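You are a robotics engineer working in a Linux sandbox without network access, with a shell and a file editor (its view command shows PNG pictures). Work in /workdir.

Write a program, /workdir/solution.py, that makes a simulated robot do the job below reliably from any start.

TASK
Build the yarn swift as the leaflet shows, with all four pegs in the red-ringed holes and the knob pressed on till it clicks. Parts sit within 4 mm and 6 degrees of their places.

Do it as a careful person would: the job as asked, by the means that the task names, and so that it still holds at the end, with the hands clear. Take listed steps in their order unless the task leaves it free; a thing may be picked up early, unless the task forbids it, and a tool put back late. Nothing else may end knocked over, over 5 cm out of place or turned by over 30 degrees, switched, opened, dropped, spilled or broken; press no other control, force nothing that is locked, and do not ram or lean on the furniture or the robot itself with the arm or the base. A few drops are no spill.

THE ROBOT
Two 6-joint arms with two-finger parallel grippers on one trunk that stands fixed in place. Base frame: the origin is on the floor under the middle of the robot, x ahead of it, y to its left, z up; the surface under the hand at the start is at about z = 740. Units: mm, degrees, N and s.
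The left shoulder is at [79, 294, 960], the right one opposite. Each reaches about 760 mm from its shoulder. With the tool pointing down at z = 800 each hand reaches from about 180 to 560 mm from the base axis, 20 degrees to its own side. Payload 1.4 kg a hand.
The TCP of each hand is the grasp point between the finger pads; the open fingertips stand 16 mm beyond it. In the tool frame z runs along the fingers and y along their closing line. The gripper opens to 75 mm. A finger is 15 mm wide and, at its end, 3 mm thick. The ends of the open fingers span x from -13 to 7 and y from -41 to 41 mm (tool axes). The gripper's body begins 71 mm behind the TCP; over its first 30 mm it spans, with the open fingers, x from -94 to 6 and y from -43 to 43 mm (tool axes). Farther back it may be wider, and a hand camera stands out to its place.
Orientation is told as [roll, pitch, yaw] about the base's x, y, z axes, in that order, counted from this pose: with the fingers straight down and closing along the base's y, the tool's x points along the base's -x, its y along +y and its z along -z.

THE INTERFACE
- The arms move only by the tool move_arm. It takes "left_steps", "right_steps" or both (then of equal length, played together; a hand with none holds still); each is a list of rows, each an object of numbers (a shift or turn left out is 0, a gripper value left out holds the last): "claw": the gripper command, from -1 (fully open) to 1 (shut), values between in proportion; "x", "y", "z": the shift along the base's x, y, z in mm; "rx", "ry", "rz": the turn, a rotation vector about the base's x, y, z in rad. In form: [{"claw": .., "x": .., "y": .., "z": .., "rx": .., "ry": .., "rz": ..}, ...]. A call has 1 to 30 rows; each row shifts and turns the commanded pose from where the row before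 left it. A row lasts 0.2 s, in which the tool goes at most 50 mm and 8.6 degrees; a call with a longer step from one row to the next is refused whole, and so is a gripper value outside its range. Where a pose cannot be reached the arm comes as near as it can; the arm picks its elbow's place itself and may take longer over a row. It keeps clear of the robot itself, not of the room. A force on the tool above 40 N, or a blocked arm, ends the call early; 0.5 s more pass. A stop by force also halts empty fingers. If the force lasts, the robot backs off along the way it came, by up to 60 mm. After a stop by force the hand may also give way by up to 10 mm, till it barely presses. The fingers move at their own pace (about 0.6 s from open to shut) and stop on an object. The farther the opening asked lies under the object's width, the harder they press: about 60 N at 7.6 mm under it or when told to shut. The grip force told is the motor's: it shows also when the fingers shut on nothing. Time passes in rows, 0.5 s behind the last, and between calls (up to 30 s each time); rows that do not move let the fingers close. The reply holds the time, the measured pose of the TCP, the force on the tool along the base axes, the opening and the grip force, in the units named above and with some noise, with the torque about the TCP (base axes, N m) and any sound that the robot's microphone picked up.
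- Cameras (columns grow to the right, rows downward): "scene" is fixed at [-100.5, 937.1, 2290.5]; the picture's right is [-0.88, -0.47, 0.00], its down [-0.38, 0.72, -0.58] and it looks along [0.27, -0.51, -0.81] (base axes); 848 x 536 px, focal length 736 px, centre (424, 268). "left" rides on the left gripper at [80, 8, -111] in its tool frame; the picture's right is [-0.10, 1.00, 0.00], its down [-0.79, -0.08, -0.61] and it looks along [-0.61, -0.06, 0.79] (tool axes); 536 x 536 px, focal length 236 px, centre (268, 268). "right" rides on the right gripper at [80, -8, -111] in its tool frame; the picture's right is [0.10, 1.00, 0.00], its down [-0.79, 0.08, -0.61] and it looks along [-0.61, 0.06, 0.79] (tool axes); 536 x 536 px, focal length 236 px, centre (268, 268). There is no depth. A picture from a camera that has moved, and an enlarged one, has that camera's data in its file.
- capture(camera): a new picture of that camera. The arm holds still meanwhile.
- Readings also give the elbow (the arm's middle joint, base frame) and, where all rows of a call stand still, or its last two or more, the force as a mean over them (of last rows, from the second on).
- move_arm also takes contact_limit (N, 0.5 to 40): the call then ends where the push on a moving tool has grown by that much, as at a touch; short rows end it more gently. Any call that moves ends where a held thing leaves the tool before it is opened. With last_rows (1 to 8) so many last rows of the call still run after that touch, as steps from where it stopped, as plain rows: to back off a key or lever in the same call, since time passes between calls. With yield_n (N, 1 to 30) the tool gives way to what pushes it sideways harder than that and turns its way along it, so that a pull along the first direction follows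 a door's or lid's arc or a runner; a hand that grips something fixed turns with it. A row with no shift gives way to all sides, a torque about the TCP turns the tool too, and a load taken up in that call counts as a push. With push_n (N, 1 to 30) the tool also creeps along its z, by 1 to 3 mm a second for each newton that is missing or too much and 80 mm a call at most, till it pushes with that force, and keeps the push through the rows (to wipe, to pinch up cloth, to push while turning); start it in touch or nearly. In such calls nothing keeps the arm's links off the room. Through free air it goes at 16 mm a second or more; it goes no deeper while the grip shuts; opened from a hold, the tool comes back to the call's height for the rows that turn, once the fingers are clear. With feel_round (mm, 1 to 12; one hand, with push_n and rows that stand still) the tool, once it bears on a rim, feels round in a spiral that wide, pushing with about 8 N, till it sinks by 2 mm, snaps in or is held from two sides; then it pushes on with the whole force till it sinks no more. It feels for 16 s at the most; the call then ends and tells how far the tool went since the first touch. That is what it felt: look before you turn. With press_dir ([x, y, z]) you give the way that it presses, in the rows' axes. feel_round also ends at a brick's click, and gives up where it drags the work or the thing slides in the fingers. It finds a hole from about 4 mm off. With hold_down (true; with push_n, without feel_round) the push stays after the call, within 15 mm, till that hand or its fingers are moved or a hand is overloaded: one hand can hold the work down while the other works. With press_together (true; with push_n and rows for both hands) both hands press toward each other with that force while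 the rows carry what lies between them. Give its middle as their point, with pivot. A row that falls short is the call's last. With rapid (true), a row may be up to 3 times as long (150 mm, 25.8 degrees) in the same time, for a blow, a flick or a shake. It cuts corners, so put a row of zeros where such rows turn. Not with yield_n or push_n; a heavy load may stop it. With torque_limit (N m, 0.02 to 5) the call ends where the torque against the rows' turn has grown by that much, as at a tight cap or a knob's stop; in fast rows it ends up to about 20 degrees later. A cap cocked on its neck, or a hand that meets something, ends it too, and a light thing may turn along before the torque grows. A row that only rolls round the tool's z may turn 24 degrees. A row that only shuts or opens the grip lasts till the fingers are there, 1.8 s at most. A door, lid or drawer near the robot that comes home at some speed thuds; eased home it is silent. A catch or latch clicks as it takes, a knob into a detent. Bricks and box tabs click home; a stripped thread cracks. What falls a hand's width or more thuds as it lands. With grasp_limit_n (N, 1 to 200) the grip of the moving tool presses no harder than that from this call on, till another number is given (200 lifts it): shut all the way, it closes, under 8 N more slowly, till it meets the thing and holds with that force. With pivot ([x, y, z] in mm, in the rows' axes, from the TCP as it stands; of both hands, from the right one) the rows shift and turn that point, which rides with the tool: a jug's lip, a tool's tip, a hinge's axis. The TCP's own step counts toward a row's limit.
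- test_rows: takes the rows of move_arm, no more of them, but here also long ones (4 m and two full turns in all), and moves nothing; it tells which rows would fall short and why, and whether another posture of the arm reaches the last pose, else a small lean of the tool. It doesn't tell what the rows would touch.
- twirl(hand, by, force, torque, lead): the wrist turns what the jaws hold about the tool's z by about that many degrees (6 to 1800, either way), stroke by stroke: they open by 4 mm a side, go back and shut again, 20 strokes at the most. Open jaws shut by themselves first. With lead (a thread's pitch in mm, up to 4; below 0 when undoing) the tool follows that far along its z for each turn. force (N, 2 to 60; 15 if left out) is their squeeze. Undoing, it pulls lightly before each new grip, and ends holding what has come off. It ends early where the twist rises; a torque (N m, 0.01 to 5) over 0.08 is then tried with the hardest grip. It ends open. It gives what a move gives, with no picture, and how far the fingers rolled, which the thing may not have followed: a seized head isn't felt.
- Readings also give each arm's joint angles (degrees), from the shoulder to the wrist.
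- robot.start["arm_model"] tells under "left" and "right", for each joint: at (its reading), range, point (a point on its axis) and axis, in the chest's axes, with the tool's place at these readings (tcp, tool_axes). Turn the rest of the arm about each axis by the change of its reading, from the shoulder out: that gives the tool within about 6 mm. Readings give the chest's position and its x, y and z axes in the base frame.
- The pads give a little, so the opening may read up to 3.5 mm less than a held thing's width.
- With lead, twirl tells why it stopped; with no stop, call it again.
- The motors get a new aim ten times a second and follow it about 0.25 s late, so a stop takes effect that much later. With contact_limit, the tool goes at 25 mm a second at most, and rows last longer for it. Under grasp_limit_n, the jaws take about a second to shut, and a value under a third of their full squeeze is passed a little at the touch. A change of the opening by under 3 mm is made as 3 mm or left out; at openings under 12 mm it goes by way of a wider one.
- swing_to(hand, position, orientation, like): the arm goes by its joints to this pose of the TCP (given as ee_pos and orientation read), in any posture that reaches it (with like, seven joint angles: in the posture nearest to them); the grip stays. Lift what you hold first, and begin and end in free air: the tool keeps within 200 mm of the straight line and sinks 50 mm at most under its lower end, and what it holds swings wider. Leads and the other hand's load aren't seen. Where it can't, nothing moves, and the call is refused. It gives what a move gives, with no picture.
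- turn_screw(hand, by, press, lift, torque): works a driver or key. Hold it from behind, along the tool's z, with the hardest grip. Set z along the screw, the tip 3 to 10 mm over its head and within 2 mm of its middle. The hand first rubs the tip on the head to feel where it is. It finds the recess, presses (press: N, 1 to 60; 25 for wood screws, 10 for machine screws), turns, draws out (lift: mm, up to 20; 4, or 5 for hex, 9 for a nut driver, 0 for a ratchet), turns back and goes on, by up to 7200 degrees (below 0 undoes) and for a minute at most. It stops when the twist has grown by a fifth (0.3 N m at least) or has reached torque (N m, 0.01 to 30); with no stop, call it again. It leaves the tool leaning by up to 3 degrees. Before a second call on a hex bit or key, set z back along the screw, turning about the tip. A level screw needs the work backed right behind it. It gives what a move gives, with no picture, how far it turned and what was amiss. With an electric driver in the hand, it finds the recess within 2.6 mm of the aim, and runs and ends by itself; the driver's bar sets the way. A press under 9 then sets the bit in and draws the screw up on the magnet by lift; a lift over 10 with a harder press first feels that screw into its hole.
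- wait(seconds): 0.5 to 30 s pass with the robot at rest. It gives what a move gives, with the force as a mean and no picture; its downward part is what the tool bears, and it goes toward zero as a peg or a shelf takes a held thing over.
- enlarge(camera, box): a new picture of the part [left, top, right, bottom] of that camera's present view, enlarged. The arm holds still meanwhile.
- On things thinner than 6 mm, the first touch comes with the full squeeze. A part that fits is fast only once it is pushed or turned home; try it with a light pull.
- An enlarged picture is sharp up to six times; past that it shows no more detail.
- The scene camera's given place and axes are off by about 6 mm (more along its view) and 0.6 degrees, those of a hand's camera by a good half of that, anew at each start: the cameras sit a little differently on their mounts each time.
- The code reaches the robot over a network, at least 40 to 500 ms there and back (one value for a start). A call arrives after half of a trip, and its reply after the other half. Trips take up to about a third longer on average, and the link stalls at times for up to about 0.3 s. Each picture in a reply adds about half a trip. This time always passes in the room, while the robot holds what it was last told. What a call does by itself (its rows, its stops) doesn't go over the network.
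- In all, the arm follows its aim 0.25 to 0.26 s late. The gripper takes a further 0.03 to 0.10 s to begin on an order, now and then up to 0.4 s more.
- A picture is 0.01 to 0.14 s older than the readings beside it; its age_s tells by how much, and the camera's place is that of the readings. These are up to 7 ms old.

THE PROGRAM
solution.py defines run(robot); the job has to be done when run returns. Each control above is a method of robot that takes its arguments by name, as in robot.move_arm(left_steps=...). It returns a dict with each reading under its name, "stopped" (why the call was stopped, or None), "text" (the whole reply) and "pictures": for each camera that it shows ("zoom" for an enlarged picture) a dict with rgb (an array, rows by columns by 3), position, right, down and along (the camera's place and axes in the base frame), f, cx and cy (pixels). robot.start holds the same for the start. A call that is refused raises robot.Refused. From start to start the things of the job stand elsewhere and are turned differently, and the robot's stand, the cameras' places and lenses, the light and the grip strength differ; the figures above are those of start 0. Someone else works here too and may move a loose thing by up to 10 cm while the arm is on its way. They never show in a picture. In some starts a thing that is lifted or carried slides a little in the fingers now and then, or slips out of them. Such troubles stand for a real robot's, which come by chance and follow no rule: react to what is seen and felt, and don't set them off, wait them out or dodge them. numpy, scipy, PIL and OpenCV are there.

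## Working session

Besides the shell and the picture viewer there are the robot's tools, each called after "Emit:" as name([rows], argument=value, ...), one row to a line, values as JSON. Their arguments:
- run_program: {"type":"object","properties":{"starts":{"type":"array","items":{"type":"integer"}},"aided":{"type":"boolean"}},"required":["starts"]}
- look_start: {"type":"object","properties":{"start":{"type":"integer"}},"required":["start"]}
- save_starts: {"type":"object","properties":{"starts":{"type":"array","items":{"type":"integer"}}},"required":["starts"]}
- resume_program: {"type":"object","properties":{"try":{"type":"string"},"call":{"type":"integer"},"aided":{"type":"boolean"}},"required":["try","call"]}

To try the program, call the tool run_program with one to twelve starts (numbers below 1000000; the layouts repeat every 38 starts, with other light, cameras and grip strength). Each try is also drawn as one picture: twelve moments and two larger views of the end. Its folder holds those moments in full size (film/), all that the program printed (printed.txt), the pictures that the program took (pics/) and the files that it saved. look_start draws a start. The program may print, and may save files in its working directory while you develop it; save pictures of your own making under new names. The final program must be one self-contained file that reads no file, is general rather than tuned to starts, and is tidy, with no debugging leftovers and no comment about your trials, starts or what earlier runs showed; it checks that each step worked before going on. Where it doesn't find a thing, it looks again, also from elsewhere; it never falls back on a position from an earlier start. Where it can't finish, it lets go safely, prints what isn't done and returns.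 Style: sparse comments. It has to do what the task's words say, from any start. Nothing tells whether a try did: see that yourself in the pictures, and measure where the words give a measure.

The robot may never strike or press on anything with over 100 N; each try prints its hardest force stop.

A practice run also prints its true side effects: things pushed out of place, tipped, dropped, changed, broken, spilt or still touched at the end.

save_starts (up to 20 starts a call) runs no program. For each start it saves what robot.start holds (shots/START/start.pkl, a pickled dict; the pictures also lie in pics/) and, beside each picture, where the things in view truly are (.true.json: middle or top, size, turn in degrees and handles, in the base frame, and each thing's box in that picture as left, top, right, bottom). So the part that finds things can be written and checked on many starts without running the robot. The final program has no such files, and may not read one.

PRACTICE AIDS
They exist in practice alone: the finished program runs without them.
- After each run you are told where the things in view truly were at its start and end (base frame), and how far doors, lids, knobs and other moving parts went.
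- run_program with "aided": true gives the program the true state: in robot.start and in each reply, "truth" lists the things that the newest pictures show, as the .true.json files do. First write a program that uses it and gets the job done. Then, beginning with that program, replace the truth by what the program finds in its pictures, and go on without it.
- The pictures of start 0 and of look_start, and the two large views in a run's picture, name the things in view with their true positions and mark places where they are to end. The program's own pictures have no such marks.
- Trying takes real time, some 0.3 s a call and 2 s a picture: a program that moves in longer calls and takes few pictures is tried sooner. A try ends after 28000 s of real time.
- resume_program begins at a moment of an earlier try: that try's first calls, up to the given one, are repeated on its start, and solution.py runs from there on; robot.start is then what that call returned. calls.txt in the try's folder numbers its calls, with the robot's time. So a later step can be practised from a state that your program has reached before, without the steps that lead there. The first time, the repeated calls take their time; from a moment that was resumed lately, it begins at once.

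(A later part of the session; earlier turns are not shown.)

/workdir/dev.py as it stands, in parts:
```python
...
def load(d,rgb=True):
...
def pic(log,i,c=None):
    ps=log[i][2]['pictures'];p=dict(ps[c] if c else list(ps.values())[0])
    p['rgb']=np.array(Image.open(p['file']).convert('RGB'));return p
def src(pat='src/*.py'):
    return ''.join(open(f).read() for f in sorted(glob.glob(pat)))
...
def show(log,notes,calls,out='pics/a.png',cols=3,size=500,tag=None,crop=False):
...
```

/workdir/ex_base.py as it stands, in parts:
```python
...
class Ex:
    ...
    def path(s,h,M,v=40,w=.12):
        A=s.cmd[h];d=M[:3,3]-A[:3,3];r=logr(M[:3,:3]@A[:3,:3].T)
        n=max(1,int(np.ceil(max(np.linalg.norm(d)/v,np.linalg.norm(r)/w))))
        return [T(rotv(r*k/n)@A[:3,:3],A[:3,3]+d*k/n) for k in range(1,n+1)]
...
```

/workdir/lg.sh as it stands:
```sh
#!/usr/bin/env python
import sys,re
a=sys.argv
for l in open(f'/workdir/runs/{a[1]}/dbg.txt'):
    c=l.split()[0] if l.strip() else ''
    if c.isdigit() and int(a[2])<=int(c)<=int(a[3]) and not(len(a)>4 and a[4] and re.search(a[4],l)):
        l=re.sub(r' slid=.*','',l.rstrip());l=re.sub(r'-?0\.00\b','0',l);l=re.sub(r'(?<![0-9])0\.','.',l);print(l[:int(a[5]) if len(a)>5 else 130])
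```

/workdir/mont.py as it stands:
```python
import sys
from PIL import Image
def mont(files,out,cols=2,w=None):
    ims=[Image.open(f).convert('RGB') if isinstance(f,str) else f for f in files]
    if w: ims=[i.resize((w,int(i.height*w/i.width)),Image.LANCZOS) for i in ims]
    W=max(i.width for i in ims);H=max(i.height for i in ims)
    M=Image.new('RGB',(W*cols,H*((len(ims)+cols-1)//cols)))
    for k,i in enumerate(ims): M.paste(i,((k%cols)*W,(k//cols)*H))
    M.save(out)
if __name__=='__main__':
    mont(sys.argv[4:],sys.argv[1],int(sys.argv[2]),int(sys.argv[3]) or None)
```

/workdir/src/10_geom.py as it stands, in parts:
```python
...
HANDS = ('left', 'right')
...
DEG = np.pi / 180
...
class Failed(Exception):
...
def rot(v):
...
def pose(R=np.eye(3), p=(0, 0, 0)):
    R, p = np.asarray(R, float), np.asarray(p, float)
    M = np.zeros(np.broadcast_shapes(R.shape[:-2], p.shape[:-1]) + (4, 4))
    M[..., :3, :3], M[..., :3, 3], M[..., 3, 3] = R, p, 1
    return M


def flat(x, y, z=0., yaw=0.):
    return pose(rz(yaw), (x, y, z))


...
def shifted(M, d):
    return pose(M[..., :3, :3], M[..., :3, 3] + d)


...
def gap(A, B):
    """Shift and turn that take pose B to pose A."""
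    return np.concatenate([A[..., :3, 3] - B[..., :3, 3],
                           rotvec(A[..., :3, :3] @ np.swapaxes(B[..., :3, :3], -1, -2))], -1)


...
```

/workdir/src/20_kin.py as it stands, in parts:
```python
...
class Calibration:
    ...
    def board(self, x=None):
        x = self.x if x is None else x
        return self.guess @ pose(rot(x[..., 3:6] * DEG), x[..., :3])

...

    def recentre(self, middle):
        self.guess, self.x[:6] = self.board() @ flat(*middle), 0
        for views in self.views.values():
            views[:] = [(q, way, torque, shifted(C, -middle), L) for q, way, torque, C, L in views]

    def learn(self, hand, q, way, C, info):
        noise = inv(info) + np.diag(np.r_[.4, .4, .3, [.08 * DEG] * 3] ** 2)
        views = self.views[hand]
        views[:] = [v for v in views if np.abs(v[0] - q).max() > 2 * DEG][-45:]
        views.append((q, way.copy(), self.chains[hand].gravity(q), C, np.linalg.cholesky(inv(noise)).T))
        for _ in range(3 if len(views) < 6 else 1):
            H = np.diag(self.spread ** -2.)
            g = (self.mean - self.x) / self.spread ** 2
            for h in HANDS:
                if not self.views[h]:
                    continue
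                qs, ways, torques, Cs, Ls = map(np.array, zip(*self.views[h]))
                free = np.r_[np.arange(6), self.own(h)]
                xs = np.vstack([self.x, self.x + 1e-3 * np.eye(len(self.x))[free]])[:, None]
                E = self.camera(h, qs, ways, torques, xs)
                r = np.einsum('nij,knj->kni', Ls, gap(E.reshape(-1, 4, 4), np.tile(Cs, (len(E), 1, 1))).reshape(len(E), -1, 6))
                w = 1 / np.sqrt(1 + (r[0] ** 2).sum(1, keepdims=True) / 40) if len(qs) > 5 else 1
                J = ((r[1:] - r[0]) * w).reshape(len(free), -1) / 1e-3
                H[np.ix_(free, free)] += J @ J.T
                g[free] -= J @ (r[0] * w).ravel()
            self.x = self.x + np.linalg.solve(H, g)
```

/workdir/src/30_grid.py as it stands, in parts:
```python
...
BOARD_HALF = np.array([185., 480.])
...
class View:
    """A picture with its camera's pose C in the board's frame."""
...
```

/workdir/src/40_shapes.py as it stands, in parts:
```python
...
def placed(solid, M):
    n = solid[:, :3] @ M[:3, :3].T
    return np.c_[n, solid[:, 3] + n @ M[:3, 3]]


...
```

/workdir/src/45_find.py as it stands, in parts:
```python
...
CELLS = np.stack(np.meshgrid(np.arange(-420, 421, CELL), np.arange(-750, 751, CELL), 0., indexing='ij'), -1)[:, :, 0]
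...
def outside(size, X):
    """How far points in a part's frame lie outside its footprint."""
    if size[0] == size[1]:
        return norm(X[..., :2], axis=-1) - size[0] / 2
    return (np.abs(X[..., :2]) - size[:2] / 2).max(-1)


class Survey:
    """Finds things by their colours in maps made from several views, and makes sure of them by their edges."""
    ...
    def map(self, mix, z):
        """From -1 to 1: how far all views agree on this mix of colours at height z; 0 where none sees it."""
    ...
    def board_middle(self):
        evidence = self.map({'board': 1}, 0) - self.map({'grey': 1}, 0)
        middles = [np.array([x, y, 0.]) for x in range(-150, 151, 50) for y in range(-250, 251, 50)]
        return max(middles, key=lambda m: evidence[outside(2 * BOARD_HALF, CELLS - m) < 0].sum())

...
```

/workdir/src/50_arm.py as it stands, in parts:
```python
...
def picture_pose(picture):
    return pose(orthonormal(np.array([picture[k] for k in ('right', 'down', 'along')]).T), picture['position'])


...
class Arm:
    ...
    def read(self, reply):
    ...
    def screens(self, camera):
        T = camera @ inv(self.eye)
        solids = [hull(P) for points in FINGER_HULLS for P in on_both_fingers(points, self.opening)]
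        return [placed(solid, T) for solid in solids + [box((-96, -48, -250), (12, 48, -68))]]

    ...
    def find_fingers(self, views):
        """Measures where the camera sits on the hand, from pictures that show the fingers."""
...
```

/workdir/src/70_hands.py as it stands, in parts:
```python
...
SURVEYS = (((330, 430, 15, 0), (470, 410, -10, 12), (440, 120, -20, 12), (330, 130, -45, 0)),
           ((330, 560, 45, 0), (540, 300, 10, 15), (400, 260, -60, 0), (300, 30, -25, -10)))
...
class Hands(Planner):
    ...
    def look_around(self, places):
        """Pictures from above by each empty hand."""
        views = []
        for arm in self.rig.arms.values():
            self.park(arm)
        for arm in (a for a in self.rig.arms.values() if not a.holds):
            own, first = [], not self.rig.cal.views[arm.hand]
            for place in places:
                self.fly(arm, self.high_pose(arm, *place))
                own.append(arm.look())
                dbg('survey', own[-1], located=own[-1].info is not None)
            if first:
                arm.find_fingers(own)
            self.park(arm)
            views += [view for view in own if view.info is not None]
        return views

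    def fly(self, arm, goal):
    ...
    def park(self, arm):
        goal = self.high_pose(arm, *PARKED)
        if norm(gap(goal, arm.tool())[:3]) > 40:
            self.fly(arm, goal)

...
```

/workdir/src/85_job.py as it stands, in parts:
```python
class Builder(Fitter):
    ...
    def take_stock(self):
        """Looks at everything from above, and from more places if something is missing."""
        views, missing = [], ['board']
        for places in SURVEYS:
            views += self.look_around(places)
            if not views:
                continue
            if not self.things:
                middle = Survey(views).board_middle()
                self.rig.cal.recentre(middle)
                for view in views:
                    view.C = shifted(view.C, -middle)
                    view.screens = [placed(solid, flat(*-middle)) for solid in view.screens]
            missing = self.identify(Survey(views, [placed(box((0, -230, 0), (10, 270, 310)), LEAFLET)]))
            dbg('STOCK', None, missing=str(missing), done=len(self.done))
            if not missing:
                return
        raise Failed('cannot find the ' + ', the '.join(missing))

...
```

View /workdir/pics/a.png

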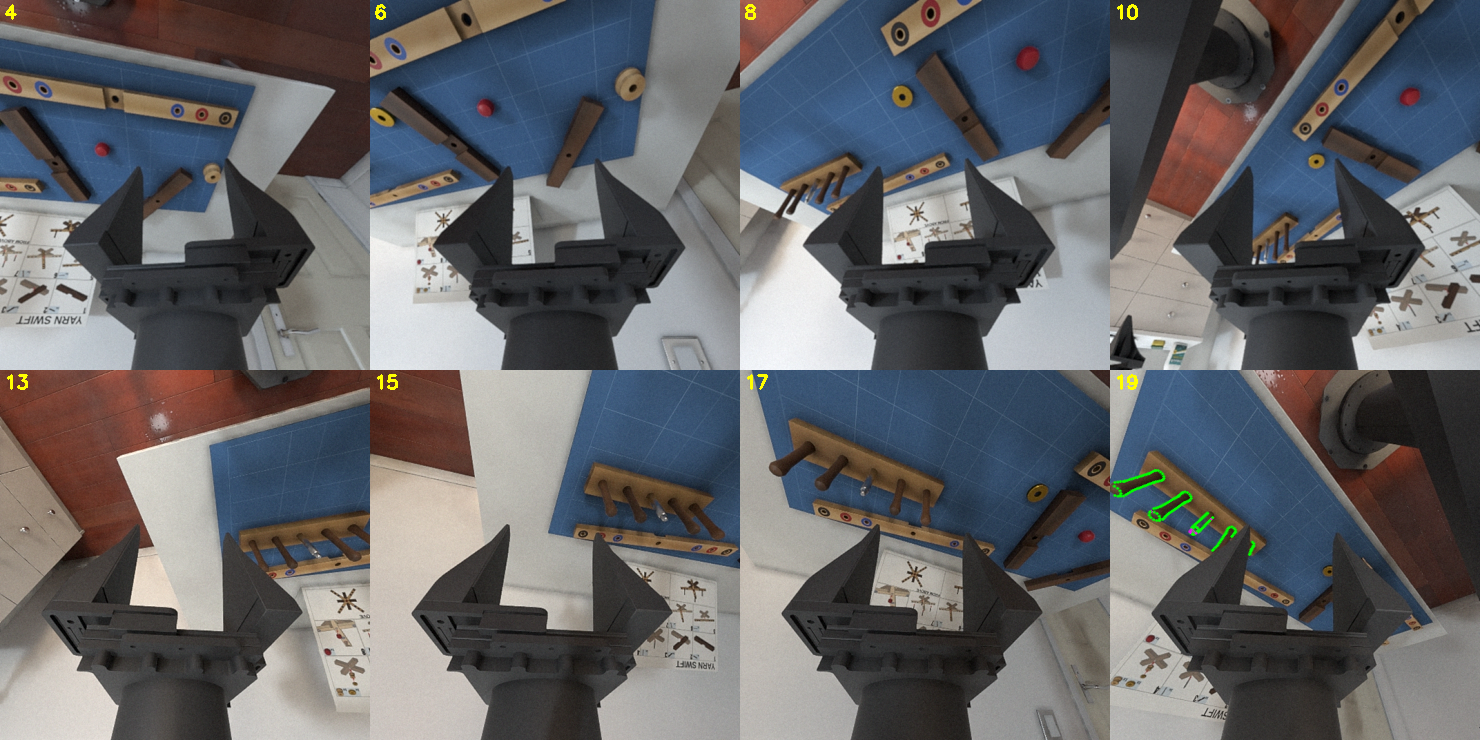

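```bash
cd /workdir && cat > t45.py <<'EOF'
from dev import *
exec(src('src/[1-8]*.py'))
def dbg(*a,**k): pass
d=sys.argv[1]
log,notes=load('runs/'+d)
for n in [n for n in notes if n['tag']=='survey'][:8]:
    c,C,info,_=n['view'];h=list(log[c][2]['pictures'])[0];p=log[c][2]['pictures'][h]
    done,guess,x,arms=n['state']
    B=guess@pose(rot(x[3:6]*DEG),x[:3]);N=picture_pose(p)
    print(c,h,'C',C[:3,3],'nominal',N[:3,3],'diff',N[:3,3]-C[:3,3],'rot',gap(B@C,N)[3:]/DEG,'board',B[:3,3],x[3:6])
EOF
python t45.py 015_start9;python t45.py 015_start0
```

```text
4 left C [-184.95  387.41  323.12] nominal [ 251.   417.7 1077.1] diff [435.95  30.29 753.98] rot [ 2.16 -5.01 -0.61] board [442.47  33.8  746.36] [-0.02  0.17 -0.46]
6 left C [-76.66 397.93 314.16] nominal [ 358.3  432.  1065.8] diff [434.96  34.07 751.64] rot [ 1.6  -5.37 -0.24] board [447.87  34.93 745.5 ] [ 0.03  0.2  -0.3 ]
8 left C [-102.83  129.18  314.47] nominal [ 331.8  170.9 1068. ] diff [434.63  41.72 753.53] rot [-2.24 -4.86 -0.41] board [444.73  35.14 746.6 ] [-0.05  0.39 -0.27]
10 left C [-168.73  156.62  333.5 ] nominal [ 267.9  200.9 1089.7] diff [436.63  44.28 756.2 ] rot [-2.98 -4.81 -0.25] board [444.77  35.69 746.31] [ 0.01  0.38 -0.27]
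13 right C [-224.93 -450.4   331.21] nominal [ 248.7 -418.3 1080.6] diff [473.63  32.1  749.39] rot [-2.6  -1.21 -1.48] board [454.72  50.42 747.21] [0.   0.4  1.94]
15 right C [-108.06 -471.45  312.14] nominal [ 372.9 -446.2 1058.5] diff [480.96  25.25 746.36] rot [-1.65 -1.58 -0.04] board [462.95  63.91 746.82] [0.   0.39 3.82]
17 right C [-131.65 -218.16  312.04] nominal [ 349.2 -194.2 1061.4] diff [480.85  23.96 749.36] rot [-0.27 -2.42  0.13] board [462.33  62.84 747.45] [-0.03  0.39  3.67]
19 right C [-202.25 -243.65  329.98] nominal [ 283.4 -218.3 1079.7] diff [485.65  25.35 749.72] rot [-0.43 -3.1   0.25] board [462.06  62.6  747.12] [-0.03  0.36  3.58]
4 left C [-176.31  382.24  334.63] nominal [ 249.9  414.7 1079.1] diff [426.21  32.46 744.47] rot [-2.31  1.02  1.96] board [422.26  26.16 745.6 ] [ 0.02 -0.02 -0.48]
6 left C [-54.09 409.38 314.77] nominal [ 376.6  440.3 1061.9] diff [430.69  30.92 747.13] rot [-2.6   1.96  2.  ] board [421.47  24.38 746.7 ] [ 0.06  0.05 -0.25]
8 left C [-74.8  137.09 313.76] nominal [ 355.2  163.7 1058.6] diff [430.    26.61 744.84] rot [-0.42  3.25  1.85] board [418.43  26.08 745.13] [ 0.19  0.64 -0.18]
10 left C [-144.27  167.48  331.  ] nominal [ 286.1  192.7 1076.3] diff [430.37  25.22 745.3 ] rot [0.3  2.98 2.33] board [417.77  25.51 745.18] [ 0.1   0.73 -0.14]
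13 right C [-187.29 -445.95  327.72] nominal [ 250.9 -417.  1080.7] diff [438.19  28.95 752.98] rot [ 0.41 -2.08  0.15] board [424.57  34.49 745.82] [0.08 0.74 1.32]
15 right C [ -71.04 -464.36  313.54] nominal [ 369.1 -435.4 1065.2] diff [440.14  28.96 751.66] rot [ 0.63 -1.66  0.77] board [427.49  38.5  745.9 ] [0.06 0.74 1.94]
17 right C [ -94.64 -196.73  313.38] nominal [ 345.4 -170.9 1064.5] diff [440.04  25.83 751.12] rot [ 1.79 -0.87  0.76] board [426.27  37.38 748.17] [-0.02  0.74  1.69]
19 right C [-162.69 -227.13  328.9 ] nominal [ 280.4 -199.7 1081.6] diff [443.09  27.43 752.7 ] rot [ 1.74 -1.03  0.35] board [426.54  40.12 745.55] [0.04 0.71 1.73]
```

```bash
cd /workdir && python - <<'EOF'
def sub(f,a,b):
    s=open(f).read();assert s.count(a)==1,(f,a,s.count(a));open(f,'w').write(s.replace(a,b))
sub('src/20_kin.py','''    def recentre(self, middle):
        self.guess, self.x[:6] = self.board() @ flat(*middle), 0
        for views in self.views.values():
            views[:] = [(q, way, torque, shifted(C, -middle), L) for q, way, torque, C, L in views]
''','''    def recentre(self, hand, middle):
        """Takes this point of the grid, as the hand has seen it so far, for the origin."""
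        self.views[hand] = [(q, way, torque, shifted(C, -middle), L) for q, way, torque, C, L in self.views[hand]]
        if not all(self.views.values()):
            self.guess, self.x[:6] = self.board() @ flat(*middle), 0
        self.solve(8)
''')
sub('src/20_kin.py','''        for _ in range(3 if len(views) < 6 else 1):
''','''        self.solve(3 if len(views) < 6 else 1)

    def solve(self, rounds):
        for _ in range(rounds):
''')
sub('src/70_hands.py','''            if first:
                arm.find_fingers(own)
            self.park(arm)
            views += [view for view in own if view.info is not None]
        return views
''','''            located = [view for view in own if view.info is not None]
            if first:
                arm.find_fingers(own)
                self.find_board(arm, located)
            self.park(arm)
            views += located
        return views

    def find_board(self, arm, views):
        """The grid repeats, so the board's outline has to tell which of its squares the views show."""
        if not views:
            raise Failed('cannot find the board')
        middle = Survey(views).board_middle()
        dbg('middle', None, middle=middle)
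        self.rig.cal.recentre(arm.hand, middle)
        arm.fix = np.zeros(6)
        for view in views:
            view.C = shifted(view.C, -middle)
            view.screens = arm.screens(view.C)
''')
sub('src/85_job.py','''        views, missing = [], ['board']
        for places in SURVEYS:
            views += self.look_around(places)
            if not views:
                continue
            if not self.things:
                middle = Survey(views).board_middle()
                self.rig.cal.recentre(middle)
                for view in views:
                    view.C = shifted(view.C, -middle)
                    view.screens = [placed(solid, flat(*-middle)) for solid in view.screens]
''','''        views = []
        for places in SURVEYS:
            views += self.look_around(places)
''')
EOF
cat > t46.py <<'EOF'
from dev import *
exec(src('src/[1-8]*.py'))
def dbg(*a,**k): pass
for d in sorted(glob.glob('runs/01[35]_*')):
    if not os.path.exists(d+'/rec.pkl'): continue
    log,notes=load(d)
    class R: pass
    r=R();r.start=log[0][2];j=Builder(r);out=[]
    for h in HANDS:
        vs=[]
        for n in [n for n in notes if n['tag']=='survey'][:8]:
            c,C,info,sc=n['view']
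            if h in log[c][2]['pictures'] and info is not None:
                v=View(pic(log,c),C,h);v.screens=j.rig.arms[h].screens(C);vs.append(v)
        S=Survey(vs);ev=S.map({'board':1},0)-S.map({'grey':1},0)
        ms=[np.array([x,y,0.]) for x in range(-150,151,50) for y in range(-250,251,50)]
        sc=np.array([ev[outside(2*BOARD_HALF,CELLS-m)<0].sum() for m in ms]);o=np.argsort(-sc)
        out.append('%s %d margin %d'%(ms[o[0]][:2],len(vs),sc[o[0]]-sc[o[1]]))
    print(d,out,flush=True)
EOF
python t46.py
cat > tr.py <<'EOF'
#!/usr/bin/env python
"""per run: trials per part, troubles"""
import sys,glob,re,collections
for d in sorted(sum([glob.glob(f'/workdir/runs/{a}*') for a in sys.argv[1:]],[]),key=lambda d:(d[:17],int(d.split('start')[1].split('_')[0]))):
    try: L=open(d+'/dbg.txt').read().splitlines()
    except: continue
    c=collections.OrderedDict();ex=[]
    for l in L:
        m=re.match(r'(\d+) TRIAL (.*) $',l)
        if m: cur=m[2];c.setdefault(cur,[0,0]);c[cur][0]+=1
        if re.match(r'\d+ rub ',l): c[cur][1]+=1
        if 'TROUBLE' in l or 'SWING' in l or ('!!' in l and 'snap' not in l): ex.append(l[:110])
        if ' press ' in l and 'True' in l: ex.append('F'+l.split('f=')[1].split()[0])
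        if 'SITE' in l and 'yaw' in l and not c: site=l.split('yaw=')[1].split('.')[0]
    print(d.split('/')[-1],'yaw',site if c else '',' '.join('%s%d%s'%(''.join(w[0] for w in n.split()) if ' ' in n else n[:3],a,'+%dr'%b if b else '') if not n.startswith('peg') else 'p%d'%a for n,(a,b) in c.items()),'|',' | '.join(ex[:6]))
EOF
python tr.py 015
```

```text
runs/013_start1 ['[0. 0.] 4 margin 4145', '[0. 0.] 4 margin 4381']
runs/013_start10 ['[-50. -50.] 4 margin 4526', '[-50. -50.] 4 margin 4626']
runs/013_start11 ['[-50. -50.] 4 margin 4039', '[-50. -50.] 4 margin 4775']
runs/013_start12 ['[0. 0.] 4 margin 4314', '[0. 0.] 4 margin 4087']
runs/013_start14 ['[50. 50.] 4 margin 4462', '[50. 50.] 4 margin 4261']
runs/013_start2 ['[ -50. -100.] 4 margin 4244', '[ -50. -100.] 4 margin 5032']
runs/013_start3 ['[50.  0.] 4 margin 4621', '[50.  0.] 4 margin 4271']
runs/013_start4 ['[50.  0.] 4 margin 4403', '[50.  0.] 4 margin 4554']
runs/013_start5 ['[   0. -100.] 4 margin 3771', '[   0. -100.] 4 margin 4772']
runs/013_start6 ['[  0. 100.] 4 margin 5127', '[  0. 100.] 4 margin 3773']
runs/013_start7 ['[ 50. -50.] 4 margin 4465', '[ 50. -50.] 4 margin 5472']
runs/013_start8 ['[  0. 100.] 4 margin 5676', '[  0. 100.] 4 margin 3680']
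runs/015_start0 ['[50.  0.] 4 margin 4434', '[50.  0.] 4 margin 4198']
runs/015_start3 ['[50.  0.] 4 margin 4574', '[50.  0.] 4 margin 4288']
runs/015_start7 ['[ 50. -50.] 4 margin 4456', '[ 50. -50.] 4 margin 5475']
runs/015_start9 ['[50. 50.] 4 margin 5036', '[ 0. 50.] 4 margin 4005']
015_start0 yaw 150 uf1 spi1 ris1 rin1+4r la1+2r ua1 p1 p1 p1 p1 kno1 | 434 !! text=time: 667.2 | left_ee_pos: [408.1, -68.7, 851.1] | left_orientation: [2.0, -27.1, -62.4] | left_co | F14
015_start3 yaw 150 uf6 spi1 ris1 rin1 la1 ua1+6r p1 p1 p1 p1 kno1 | 494 !! text=time: 736.4 | left_ee_pos: [388.2, -41.1, 850.9] | left_orientation: [-1.9, -25.8, -41.0] | left_c | F14
015_start7 yaw 150 uf5 spi1 ris1 rin1 la1 ua1+2r p1 p2 p1 p1 kno1 | 244 TROUBLE e=the riser is not where it was | 531 !! text=time: 802.2 | left_ee_pos: [404.4, -82.7, 847.0] | left_orientation: [-2.1, 11.0, -165.9] | left_c | F14
015_start9 yaw 150 uf5 spi11 | 38 TROUBLE e=cannot find the upper arm, the riser | 223 TROUBLE e=the upper foot is not where it was | 241 TROUBLE e=the upper foot is not where it was | 259 TROUBLE e=the upper foot is not where it was | 277 TROUBLE e=the upper foot is not where it was | 295 TROUBLE e=the upper foot is not where it was
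```

```bash
cd /workdir && sed -i 's/text=r\[.text.\]\[:200\].replace(.\\n.,. | .))/text=" | ".join(l for l in r["text"].splitlines() if not l.startswith(("left_","right_","time","chest")))[:200])/' dev_rec.py && grep -n "text=" dev_rec.py; for r in 0 3 7; do echo == $r; awk '/TRIAL upper foot/{p=1} /built upper foot/{p=0} p' runs/015_start$r/dbg.txt | grep -E 'TRIAL|aligned|DEPTH' | sed 's/upper foot//; s/rim=24.00//' | cut -c1-110; done; grep -E 'gripped' runs/015_start[037]/dbg.txt | awk 'NR<30' | grep -B0 -E 'grip=\[-?[0-9]{2}' | cut -c1-150
```

```text
18:            if r['stopped'] or 'heard' in r['text'] or 'out of reach' in r['text']: dbg('!!',None,text=" | ".join(l for l in r["text"].splitlines() if not l.startswith(("left_","right_","time","chest")))[:200])
== 0
78 TRIAL  
104 aligned parts=[0.04 0.17 0.17]
106 DEPTH   miss=[4.16 -2.47 21.44 -1.21 -5.13 -0.24] own=[-0.05 -4.84]
108 DEPTH   miss=[0.57 -0.16 9.25 -0.46 -3.94 0.05] own=[0.15 -0.58]
110 DEPTH   miss=[-0.71 -0.23 0.33 -0.17 -0.14 -0.07] own=[-0.56 0.50]
== 3
73 TRIAL  
85 aligned parts=[0.06 0.06 0.02]
87 DEPTH   miss=[3.96 -2.19 20.66 -1.25 -4.83 -0.10] own=[-0.06 4.53]
89 DEPTH   miss=[1.57 -0.61 13.73 -0.80 -4.10 -0.19] own=[-0.25 1.66]
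90 TRIAL  
94 aligned parts=[0.37 0.29 0.06]
96 DEPTH   miss=[2.96 -1.56 18.77 -1.15 -4.55 -0.20] own=[-0.11 3.34]
98 DEPTH   miss=[1.23 -0.37 13.67 -0.82 -4.03 -0.23] own=[-0.29 1.25]
99 TRIAL  
119 aligned parts=[0.28 0.11 0.00]
121 DEPTH   miss=[4.29 -2.41 21.18 -1.33 -4.84 -0.11] own=[-0.02 4.92]
123 DEPTH   miss=[1.66 -0.66 13.67 -0.85 -4.06 -0.22] own=[-0.24 1.78]
124 TRIAL  
138 aligned parts=[0.33 0.04 0.02]
140 DEPTH   miss=[4.74 -2.30 21.19 -1.34 -5.02 -0.19] own=[-0.32 5.26]
142 DEPTH   miss=[1.87 -0.88 13.56 -0.94 -4.14 -0.43] own=[-0.14 2.06]
143 TRIAL  
178 aligned parts=[0.06 0.05 0.01]
180 DEPTH   miss=[3.59 -2.07 20.63 -1.46 -4.57 -0.11] own=[0.04 4.14]
182 DEPTH   miss=[1.15 -0.34 13.54 -1.04 -3.78 -0.14] own=[-0.26 1.17]
183 TRIAL  
195 aligned parts=[0.39 0.25 0.11]
197 DEPTH   miss=[4.31 -2.75 20.44 -1.73 -4.76 0.10] own=[0.26 5.11]
199 DEPTH   miss=[0.75 -0.07 8.54 -0.88 -3.74 -0.00] own=[-0.31 0.69]
201 DEPTH   miss=[0.36 -0.95 0.13 -0.21 -0.30 -0.10] own=[0.64 0.79]
== 7
70 TRIAL  
76 aligned parts=[0.07 0.01 0.31]
78 DEPTH   miss=[4.36 -2.61 23.51 -1.76 -4.64 0.29] own=[0.09 5.08]
79 TRIAL  
116 DEPTH   miss=[5.12 -2.45 23.19 -1.80 -5.17 0.14] own=[-0.42 5.66]
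117 TRIAL  
157 DEPTH   miss=[4.66 -2.36 23.07 -1.90 -5.19 0.19] own=[-0.28 5.22]
158 TRIAL  
196 DEPTH   miss=[4.27 -2.17 18.91 -1.79 -5.13 -0.04] own=[-0.25 4.79]
198 DEPTH   miss=[1.50 -0.69 10.87 -1.41 -4.46 -0.09] own=[-0.15 1.65]
199 TRIAL  
203 aligned parts=[0.04 0.12 0.01]
205 DEPTH   miss=[1.59 -0.82 16.96 -1.31 -4.29 -0.06] own=[-0.08 1.79]
207 DEPTH   miss=[0.64 -0.09 5.81 -0.58 -3.35 -0.01] own=[-0.24 0.60]
209 DEPTH   miss=[0.25 -0.78 0.24 -0.14 -0.02 -0.04] own=[0.55 0.61]
runs/015_start0/dbg.txt:56 gripped v56 sup 0.79/509 moved=[0.40 0.08 -0.05 0.04 -0.14 -0.15] grip=[35.06 -0.10 16.33]
runs/015_start0/dbg.txt:75 gripped v75 sup 0.84/329 moved=[-0.59 -0.10 0.06 -0.02 -0.11 0.25] grip=[46.30 -0.53 19.07]
--
runs/015_start0/dbg.txt:243 gripped v243 sup 0.80/592 moved=[-1.59 -0.01 0.08 0.06 0.23 -0.32] grip=[33.18 0.29 5.18]
runs/015_start0/dbg.txt:285 gripped v285 sup 0.85/294 moved=[-0.57 0.04 -0.01 0.06 -0.01 0.10] grip=[33.44 0.15 18.53]
runs/015_start0/dbg.txt:312 gripped v312 sup 0.77/111 moved=[-0.02 0.07 0.09 0.21 0.17 0.00] grip=[34.46 -0.16 56.41]
runs/015_start0/dbg.txt:342 gripped v342 sup 0.80/119 moved=[-0.09 -0.70 0.13 0.02 0.18 -0.00] grip=[22.17 0.11 64.08]
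runs/015_start0/dbg.txt:364 gripped v364 sup 0.79/32 moved=[-0.59 -0.10 -0.02 -0.16 0.33 -0.00] grip=[12.52 -0.12 69.15]
--
runs/015_start3/dbg.txt:27 gripped v27 sup 0.85/287 moved=[0.04 0.03 -0.04 0.09 -0.18 -0.00] grip=[31.61 -0.13 18.88]
runs/015_start3/dbg.txt:51 gripped v51 sup 0.81/343 moved=[1.56 -0.17 -0.01 0.01 0.21 0.53] grip=[34.35 -0.46 -0.45]
runs/015_start3/dbg.txt:70 gripped v70 sup 0.84/179 moved=[0.28 0.05 -0.01 -0.05 -0.24 0.03] grip=[-65.16 -0.08 31.76]
--
runs/015_start3/dbg.txt:301 gripped v301 sup 0.81/453 moved=[-1.42 -0.04 0.07 0.01 0.12 -0.24] grip=[33.99 0.17 11.10]
runs/015_start3/dbg.txt:334 gripped v334 sup 0.84/285 moved=[-0.38 0.05 -0.07 0.07 -0.22 0.02] grip=[32.38 -0.18 18.11]
runs/015_start3/dbg.txt:377 gripped v377 sup 0.81/110 moved=[0.57 0.43 0.10 -0.33 -0.07 -0.00] grip=[34.13 -0.25 56.45]
runs/015_start3/dbg.txt:404 gripped v404 sup 0.79/124 moved=[-0.30 -0.08 0.09 -0.28 0.93 -0.00] grip=[23.80 -0.12 64.30]
runs/015_start3/dbg.txt:429 gripped v429 sup 0.79/44 moved=[-0.43 -0.32 -0.04 -0.13 0.30 -0.00] grip=[10.56 -0.23 66.30]
--
runs/015_start7/dbg.txt:28 gripped v28 sup 0.81/275 moved=[-0.63 -0.16 -0.00 0.05 -0.00 0.10] grip=[32.34 0.07 20.39]
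runs/015_start7/dbg.txt:47 gripped v47 sup 0.78/385 moved=[-0.38 0.05 -0.06 0.17 -0.06 0.19] grip=[32.91 -0.14 19.15]
runs/015_start7/dbg.txt:66 gripped v66 sup 0.84/334 moved=[-0.93 0.33 0.08 0.10 0.19 -0.45] grip=[47.94 0.35 18.88]
```

```bash
cd /workdir && awk '/TRIAL upper foot/{p=1} /built upper foot/{p=0} p' runs/015_start3/dbg.txt | head -64 | sed 's/upper foot//; s/0\.00/0/g; s/\b0\././g' | cut -c1-140
```

```text
73 TRIAL  
74 rest moved=[-.12 -.02 -.06 -.04 .01 -0] bias=[-.03 .01 -.17 .11 -.06 -.09] stick=[.39 1.42 .86 .85 .69 .66]
75 held  v75 sup .83/180 moved=[.02 0 .02 .03 .15 .03] n=1
75 stand v75 sup .81/137 moved=[-.50 .10 -.02 .01 -.01 -.06]
77 held  v77 sup .83/180 moved=[.02 .02 .02 .03 .04 -.02] n=1
77 stand v77 sup .79/129 moved=[-.01 -0 -.03 -.01 -.02 .06]
77 hover error=[-.67 -1.72 -.19] height=1.10 tilt=.29
78 hover error=[.23 .42 .06] height=1.77 tilt=.19
79 hover error=[.52 .52 .09] height=5.87 tilt=.21
79 trim error=[.52 .52 .09] height=5.87 change=[.01 .21 .06] trail=[.80 .67 .63]
80 trim error=[0 .33 .09] height=5.57 change=[.06 .07 .09] trail=[.80 .69 .63]
81 trim error=[-.03 .37 .10] height=5.60 change=[.07 .08 .09] trail=[.80 .72 .63]
82 trim error=[-.07 .35 .09] height=5.63 change=[.08 .07 .08] trail=[.80 .74 .63]
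83 trim error=[-.02 .36 .10] height=5.61 change=[.07 .08 .09] trail=[.80 .76 .63]
84 trim error=[-.11 .29 .08] height=5.63 change=[.07 .04 .07] trail=[.80 .78 .63]
85 held  v85 sup .83/180 moved=[.02 .01 .02 .01 .03 -.01] n=1
85 stand v85 sup .79/267 moved=[.06 -.01 -.05 0 -.02 -.03]
85 hover error=[-.01 .09 .02] height=5.94 tilt=.03
85 aligned parts=[.06 .06 .02]
87 held  v87 sup .83/180 moved=[-.01 -0 .01 0 -.01 -0] n=1
87 stand v87 sup .80/121 moved=[-.04 .02 -.02 0 -.01 .02]
87 DEPTH  rim=24.00 miss=[3.96 -2.19 20.66 -1.25 -4.83 -.10] own=[-.06 4.53]
89 held  v89 sup .82/180 moved=[-.02 -.01 -.01 0 -.04 -0] n=1
89 stand v89 sup .81/116 moved=[.07 .17 -.02 0 -0 .10]
89 DEPTH  rim=24.00 miss=[1.57 -.61 13.73 -.80 -4.10 -.19] own=[-.25 1.66]
90 TRIAL  
91 rest moved=[.05 .06 .02 -.06 .05 .01] bias=[-.01 -.10 -.09 .01 -.02 -.04] stick=[.39 1.50 .86 .88 .70 .66]
92 held  v92 sup .83/180 moved=[0 -.02 -.01 -.01 .01 .02] n=1
92 stand v92 sup .79/132 moved=[.13 -0 -.03 .01 -.01 -.06]
94 held  v94 sup .84/180 moved=[-.01 -0 0 .01 -.01 0] n=1
94 stand v94 sup .80/132 moved=[.03 -.04 -.03 .01 0 0]
94 hover error=[.47 -.02 .07] height=8.72 tilt=.14
94 aligned parts=[.37 .29 .06]
96 held  v96 sup .82/180 moved=[.01 .01 0 .01 0 -.01] n=1
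96 stand v96 sup .82/122 moved=[-.14 -0 -.02 0 -0 .08]
96 DEPTH  rim=24.00 miss=[2.96 -1.56 18.77 -1.15 -4.55 -.20] own=[-.11 3.34]
98 held  v98 sup .82/180 moved=[-.01 -.02 -.02 0 -.03 0] n=1
98 stand v98 sup .83/116 moved=[.01 .11 -.02 0 -.01 .01]
98 DEPTH  rim=24.00 miss=[1.23 -.37 13.67 -.82 -4.03 -.23] own=[-.29 1.25]
99 TRIAL  
100 rest moved=[-.01 .07 0 -.01 -.01 -.01] bias=[-.01 -.05 -.04 0 -.01 -.02] stick=[.39 1.50 .86 .88 .70 .66]
101 held  v101 sup .83/180 moved=[-.01 0 -.01 .01 -0 0] n=1
101 stand v101 sup .80/134 moved=[.20 -.10 -.03 .01 .01 -.06]
103 held  v103 sup .84/179 moved=[-.01 .02 0 .02 -.01 -.02] n=1
103 stand v103 sup .81/135 moved=[0 -.01 -.03 .01 .01 .01]
103 hover error=[-.47 -.79 -.03] height=4.33 tilt=.15
103 trim error=[-.47 -.79 -.03] height=4.33 change=[-.06 -.27 .01] trail=[.80 .78 .63]
104 trim error=[-.19 -.80 .05] height=4.38 change=[-.10 -.21 .09] trail=[.80 .71 .63]
105 trim error=[-1.30 .35 .07] height=4.64 change=[.27 -.16 .10] trail=[1.03 .67 .63]
106 trim error=[-.44 -.06 .09] height=4.58 change=[.07 -.10 .10] trail=[1.03 .65 .63]
107 trim error=[-.44 -.06 .09] height=4.58 change=[.07 -.10 .10] trail=[1.03 .63 .63]
108 trim error=[-.46 -.08 .08] height=4.58 change=[.06 -.10 .10] trail=[1.03 .60 .63]
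109 trim error=[-.47 -.03 .09] height=4.60 change=[.08 -.09 .11] trail=[1.03 .56 .63]
111 held  v111 sup .84/180 moved=[.02 .01 0 .01 .03 -0] n=1
111 stand v111 sup .81/266 moved=[-.15 .10 -.05 .01 -.01 .03]
111 hover error=[-.72 .25 .01] height=4.68 tilt=.08
111 trim error=[-.72 .25 .01] height=4.68 change=[.16 -.08 .02] trail=[1.03 .53 .63]
112 trim error=[-.93 .39 -0] height=4.73 change=[.21 -.09 .01] trail=[1.10 .51 .63]
113 trim error=[.30 1.00 .06] height=5.06 change=[.13 .28 .02] trail=[1.11 .60 .63]
114 trim error=[1.15 .14 .07] height=4.80 change=[-.15 .24 .03] trail=[1.07 .67 .63]
115 trim error=[.45 .56 .06] height=4.88 change=[.03 .21 .03] trail=[1.10 .70 .63]
116 trim error=[.19 .29 .04] height=4.88 change=[.02 .10 .03] trail=[1.10 .73 .63]
117 trim error=[.15 .27 .03] height=4.92 change=[.02 .09 .01] trail=[1.10 .76 .63]
119 held  v119 sup .84/180 moved=[0 .01 .01 0 -0 -0] n=1
```

```bash
cd /workdir && ./lg.sh 015_start7 79 157 'held|stand' 120 | cut -d' ' -f1,2- | sed 's/error=//; s/height=/h/; s/change=//' | head -75
```

```text
79 TRIAL upper foot
80 rest moved=[.02 .08 -.06 .06 .05 0] bias=[.01 -.18 .12 -.10 .04 .01] stick=[.27 1.42 .85 .72 .68 .72]
83 hover [-2.20 .54 -.20] h7.64 tilt=.39
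83 trim [-2.20 .54 -.20] h7.64 [.38 -.28 -.17] trail=[.64 .66 .69]
84 trim [-2.36 .77 -.25] h7.98 [.43 -.25 -.23] trail=[.92 .51 .69]
85 trim [-1.34 .03 -.25] h7.82 [.14 -.23 -.23] trail=[.97 .45 .69]
86 trim [-.65 .11 -.21] h8.01 [.05 -.08 -.21] trail=[.99 .43 .69]
87 trim [.07 .78 -.18] h8.40 [.06 .21 -.21] trail=[.99 .50 .69]
88 trim [.07 .78 -.18] h8.40 [.06 .21 -.21] trail=[.99 .56 .69]
89 trim [.15 .84 -.19] h8.46 [.06 .24 -.22] trail=[.99 .63 .69]
91 hover [.48 .92 -.14] h8.17 tilt=.45
91 trim [.48 .92 -.14] h8.17 [.03 .32 -.18] trail=[.99 .68 .69]
92 trim [.20 .80 -.14] h7.95 [.06 .24 -.17] trail=[.99 .71 .69]
93 trim [-.18 .33 -.15] h7.58 [.03 .05 -.16] trail=[.99 .72 .69]
94 hover [-.69 -.12 -.16] h7.60 tilt=.04
94 trim [-.69 -.12 -.16] h7.60 [.03 -.15 -.15] trail=[.99 .72 .69]
95 trim [-.74 -.16 -.17] h7.61 [.03 -.17 -.16] trail=[.99 .68 .69]
96 trim [-.81 -.17 -.19] h7.67 [.03 -.18 -.17] trail=[.99 .69 .69]
97 trim [-.32 .19 -.18] h7.96 [.02 0 -.19] trail=[.99 .70 .69]
98 hover [.32 .80 -.15] h8.23 tilt=.42
98 trim [.32 .80 -.15] h8.23 [.04 .27 -.18] trail=[.99 .70 .69]
99 trim [.14 .82 -.17] h8.28 [.06 .24 -.20] trail=[.99 .77 .69]
100 trim [.26 .20 -.18] h6.86 [-.07 .11 -.19] trail=[.99 .75 .69]
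101 trim [.05 .22 -.21] h6.86 [-.04 .08 -.22] trail=[.99 .78 .69]
102 trim [0 .28 -.20] h7.00 [-.02 .08 -.21] trail=[.99 .81 .69]
103 trim [0 .28 -.20] h7.00 [-.02 .08 -.21] trail=[.99 .83 .69]
104 trim [-.33 .65 -.18] h7.01 [.10 .10 -.19] trail=[.99 .87 .69]
106 hover [-1.41 .05 -.20] h6.51 tilt=.27
106 trim [-1.41 .05 -.20] h6.51 [.17 -.24 -.18] trail=[1.02 .84 .69]
107 trim [-1.29 -.01 -.22] h6.52 [.13 -.23 -.19] trail=[1.06 .79 .69]
108 trim [-.83 -.23 -.21] h6.42 [.02 -.20 -.19] trail=[1.09 .76 .69]
109 trim [-.58 .27 -.18] h6.31 [.08 -.03 -.18] trail=[1.09 .76 .69]
110 hover [.09 .61 -.15] h6.42 tilt=.33
110 trim [.09 .61 -.15] h6.42 [.04 .17 -.18] trail=[1.09 .76 .69]
111 trim [-.27 .90 -.15] h6.35 [.15 .18 -.18] trail=[1.09 .81 .69]
112 trim [-.66 1.22 -.14] h5.19 [.27 .18 -.17] trail=[1.24 .82 .69]
113 trim [.41 -.08 -.16] h4.65 [-.14 .07 -.17] trail=[1.21 .82 .69]
114 trim [-.30 .21 -.16] h4.55 [.03 0 -.16] trail=[1.22 .81 .69]
116 DEPTH upper foot rim=24.00 miss=[5.12 -2.45 23.19 -1.80 -5.17 .14] own=[-.42 5.66]
117 TRIAL upper foot
118 rest moved=[.01 .11 -.10 .10 .03 0] bias=[.01 -.09 .06 -.05 .02 .01] stick=[.27 1.42 .85 .72 .68 .72]
121 hover [.21 -.71 -.18] h6.83 tilt=.07
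121 trim [.21 -.71 -.18] h6.83 [-.22 -.12 -.17] trail=[1.22 .81 .69]
122 trim [.33 -.71 -.18] h6.77 [-.24 -.09 -.17] trail=[1.19 .81 .69]
123 trim [.15 -.53 -.18] h6.88 [-.18 -.09 -.17] trail=[1.12 .78 .69]
124 trim [-.55 .26 -.20] h7.08 [.07 -.03 -.20] trail=[1.18 .77 .69]
125 hover [-.48 .83 -.18] h7.31 tilt=.43
125 trim [-.48 .83 -.18] h7.31 [.16 .12 -.20] trail=[1.18 .77 .69]
126 trim [1.81 -1.03 -.14] h6.84 [-.52 .11 -.15] trail=[1.02 .76 .69]
127 trim [.99 -.53 -.17] h6.98 [-.31 .07 -.17] trail=[.94 .77 .69]
128 trim [.23 .09 -.17] h7.04 [-.08 .08 -.18] trail=[.93 .78 .69]
129 trim [.16 .04 -.16] h6.93 [-.08 .05 -.16] trail=[.93 .79 .69]
130 hover [-.22 -.59 -.19] h6.60 tilt=.17
130 trim [-.22 -.59 -.19] h6.60 [-.13 -.17 -.17] trail=[.93 .79 .69]
131 trim [.19 -.80 -.19] h5.48 [-.24 -.14 -.17] trail=[.94 .77 .69]
132 trim [-.43 -.36 -.21] h5.60 [-.07 -.15 -.19] trail=[.93 .75 .69]
133 trim [-.50 -.36 -.20] h5.58 [-.05 -.17 -.18] trail=[.93 .71 .69]
134 trim [-.50 -.40 -.21] h5.62 [-.06 -.18 -.19] trail=[.93 .66 .69]
135 trim [-.01 .12 -.19] h5.85 [-.04 .04 -.20] trail=[.93 .68 .69]
136 hover [.61 .46 -.17] h6.20 tilt=.44
136 trim [.61 .46 -.17] h6.20 [-.08 .24 -.20] trail=[.93 .68 .69]
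137 trim [.62 .41 -.17] h6.19 [-.09 .23 -.20] trail=[.93 .74 .69]
138 trim [-.08 .92 -.18] h6.38 [.11 .22 -.21] trail=[.97 .77 .69]
139 trim [.90 -.69 -.18] h5.79 [-.33 .02 -.18] trail=[.86 .75 .69]
140 trim [.64 -.46 -.17] h5.86 [-.25 .02 -.18] trail=[.79 .75 .69]
141 trim [-.35 .34 -.18] h6.05 [.05 .03 -.18] trail=[.80 .75 .69]
142 hover [-.85 -.03 -.21] h5.69 tilt=.48
142 trim [-.85 -.03 -.21] h5.69 [.06 -.16 -.19] trail=[.80 .75 .69]
143 trim [-.84 -.04 -.21] h5.60 [.05 -.16 -.20] trail=[.80 .71 .69]
144 trim [-.78 -.08 -.21] h5.62 [.04 -.15 -.19] trail=[.80 .66 .69]
145 trim [-.80 -.07 -.21] h5.58 [.04 -.15 -.19] trail=[.80 .61 .69]
146 trim [-.71 .08 -.22] h5.63 [.05 -.10 -.21] trail=[.80 .63 .69]
147 trim [-.71 .08 -.22] h5.63 [.05 -.10 -.22] trail=[.80 .60 .69]
148 trim [-.17 .46 -.20] h5.88 [.04 .09 -.21] trail=[.80 .63 .69]
150 hover [.33 .93 -.18] h6.18 tilt=.51
```

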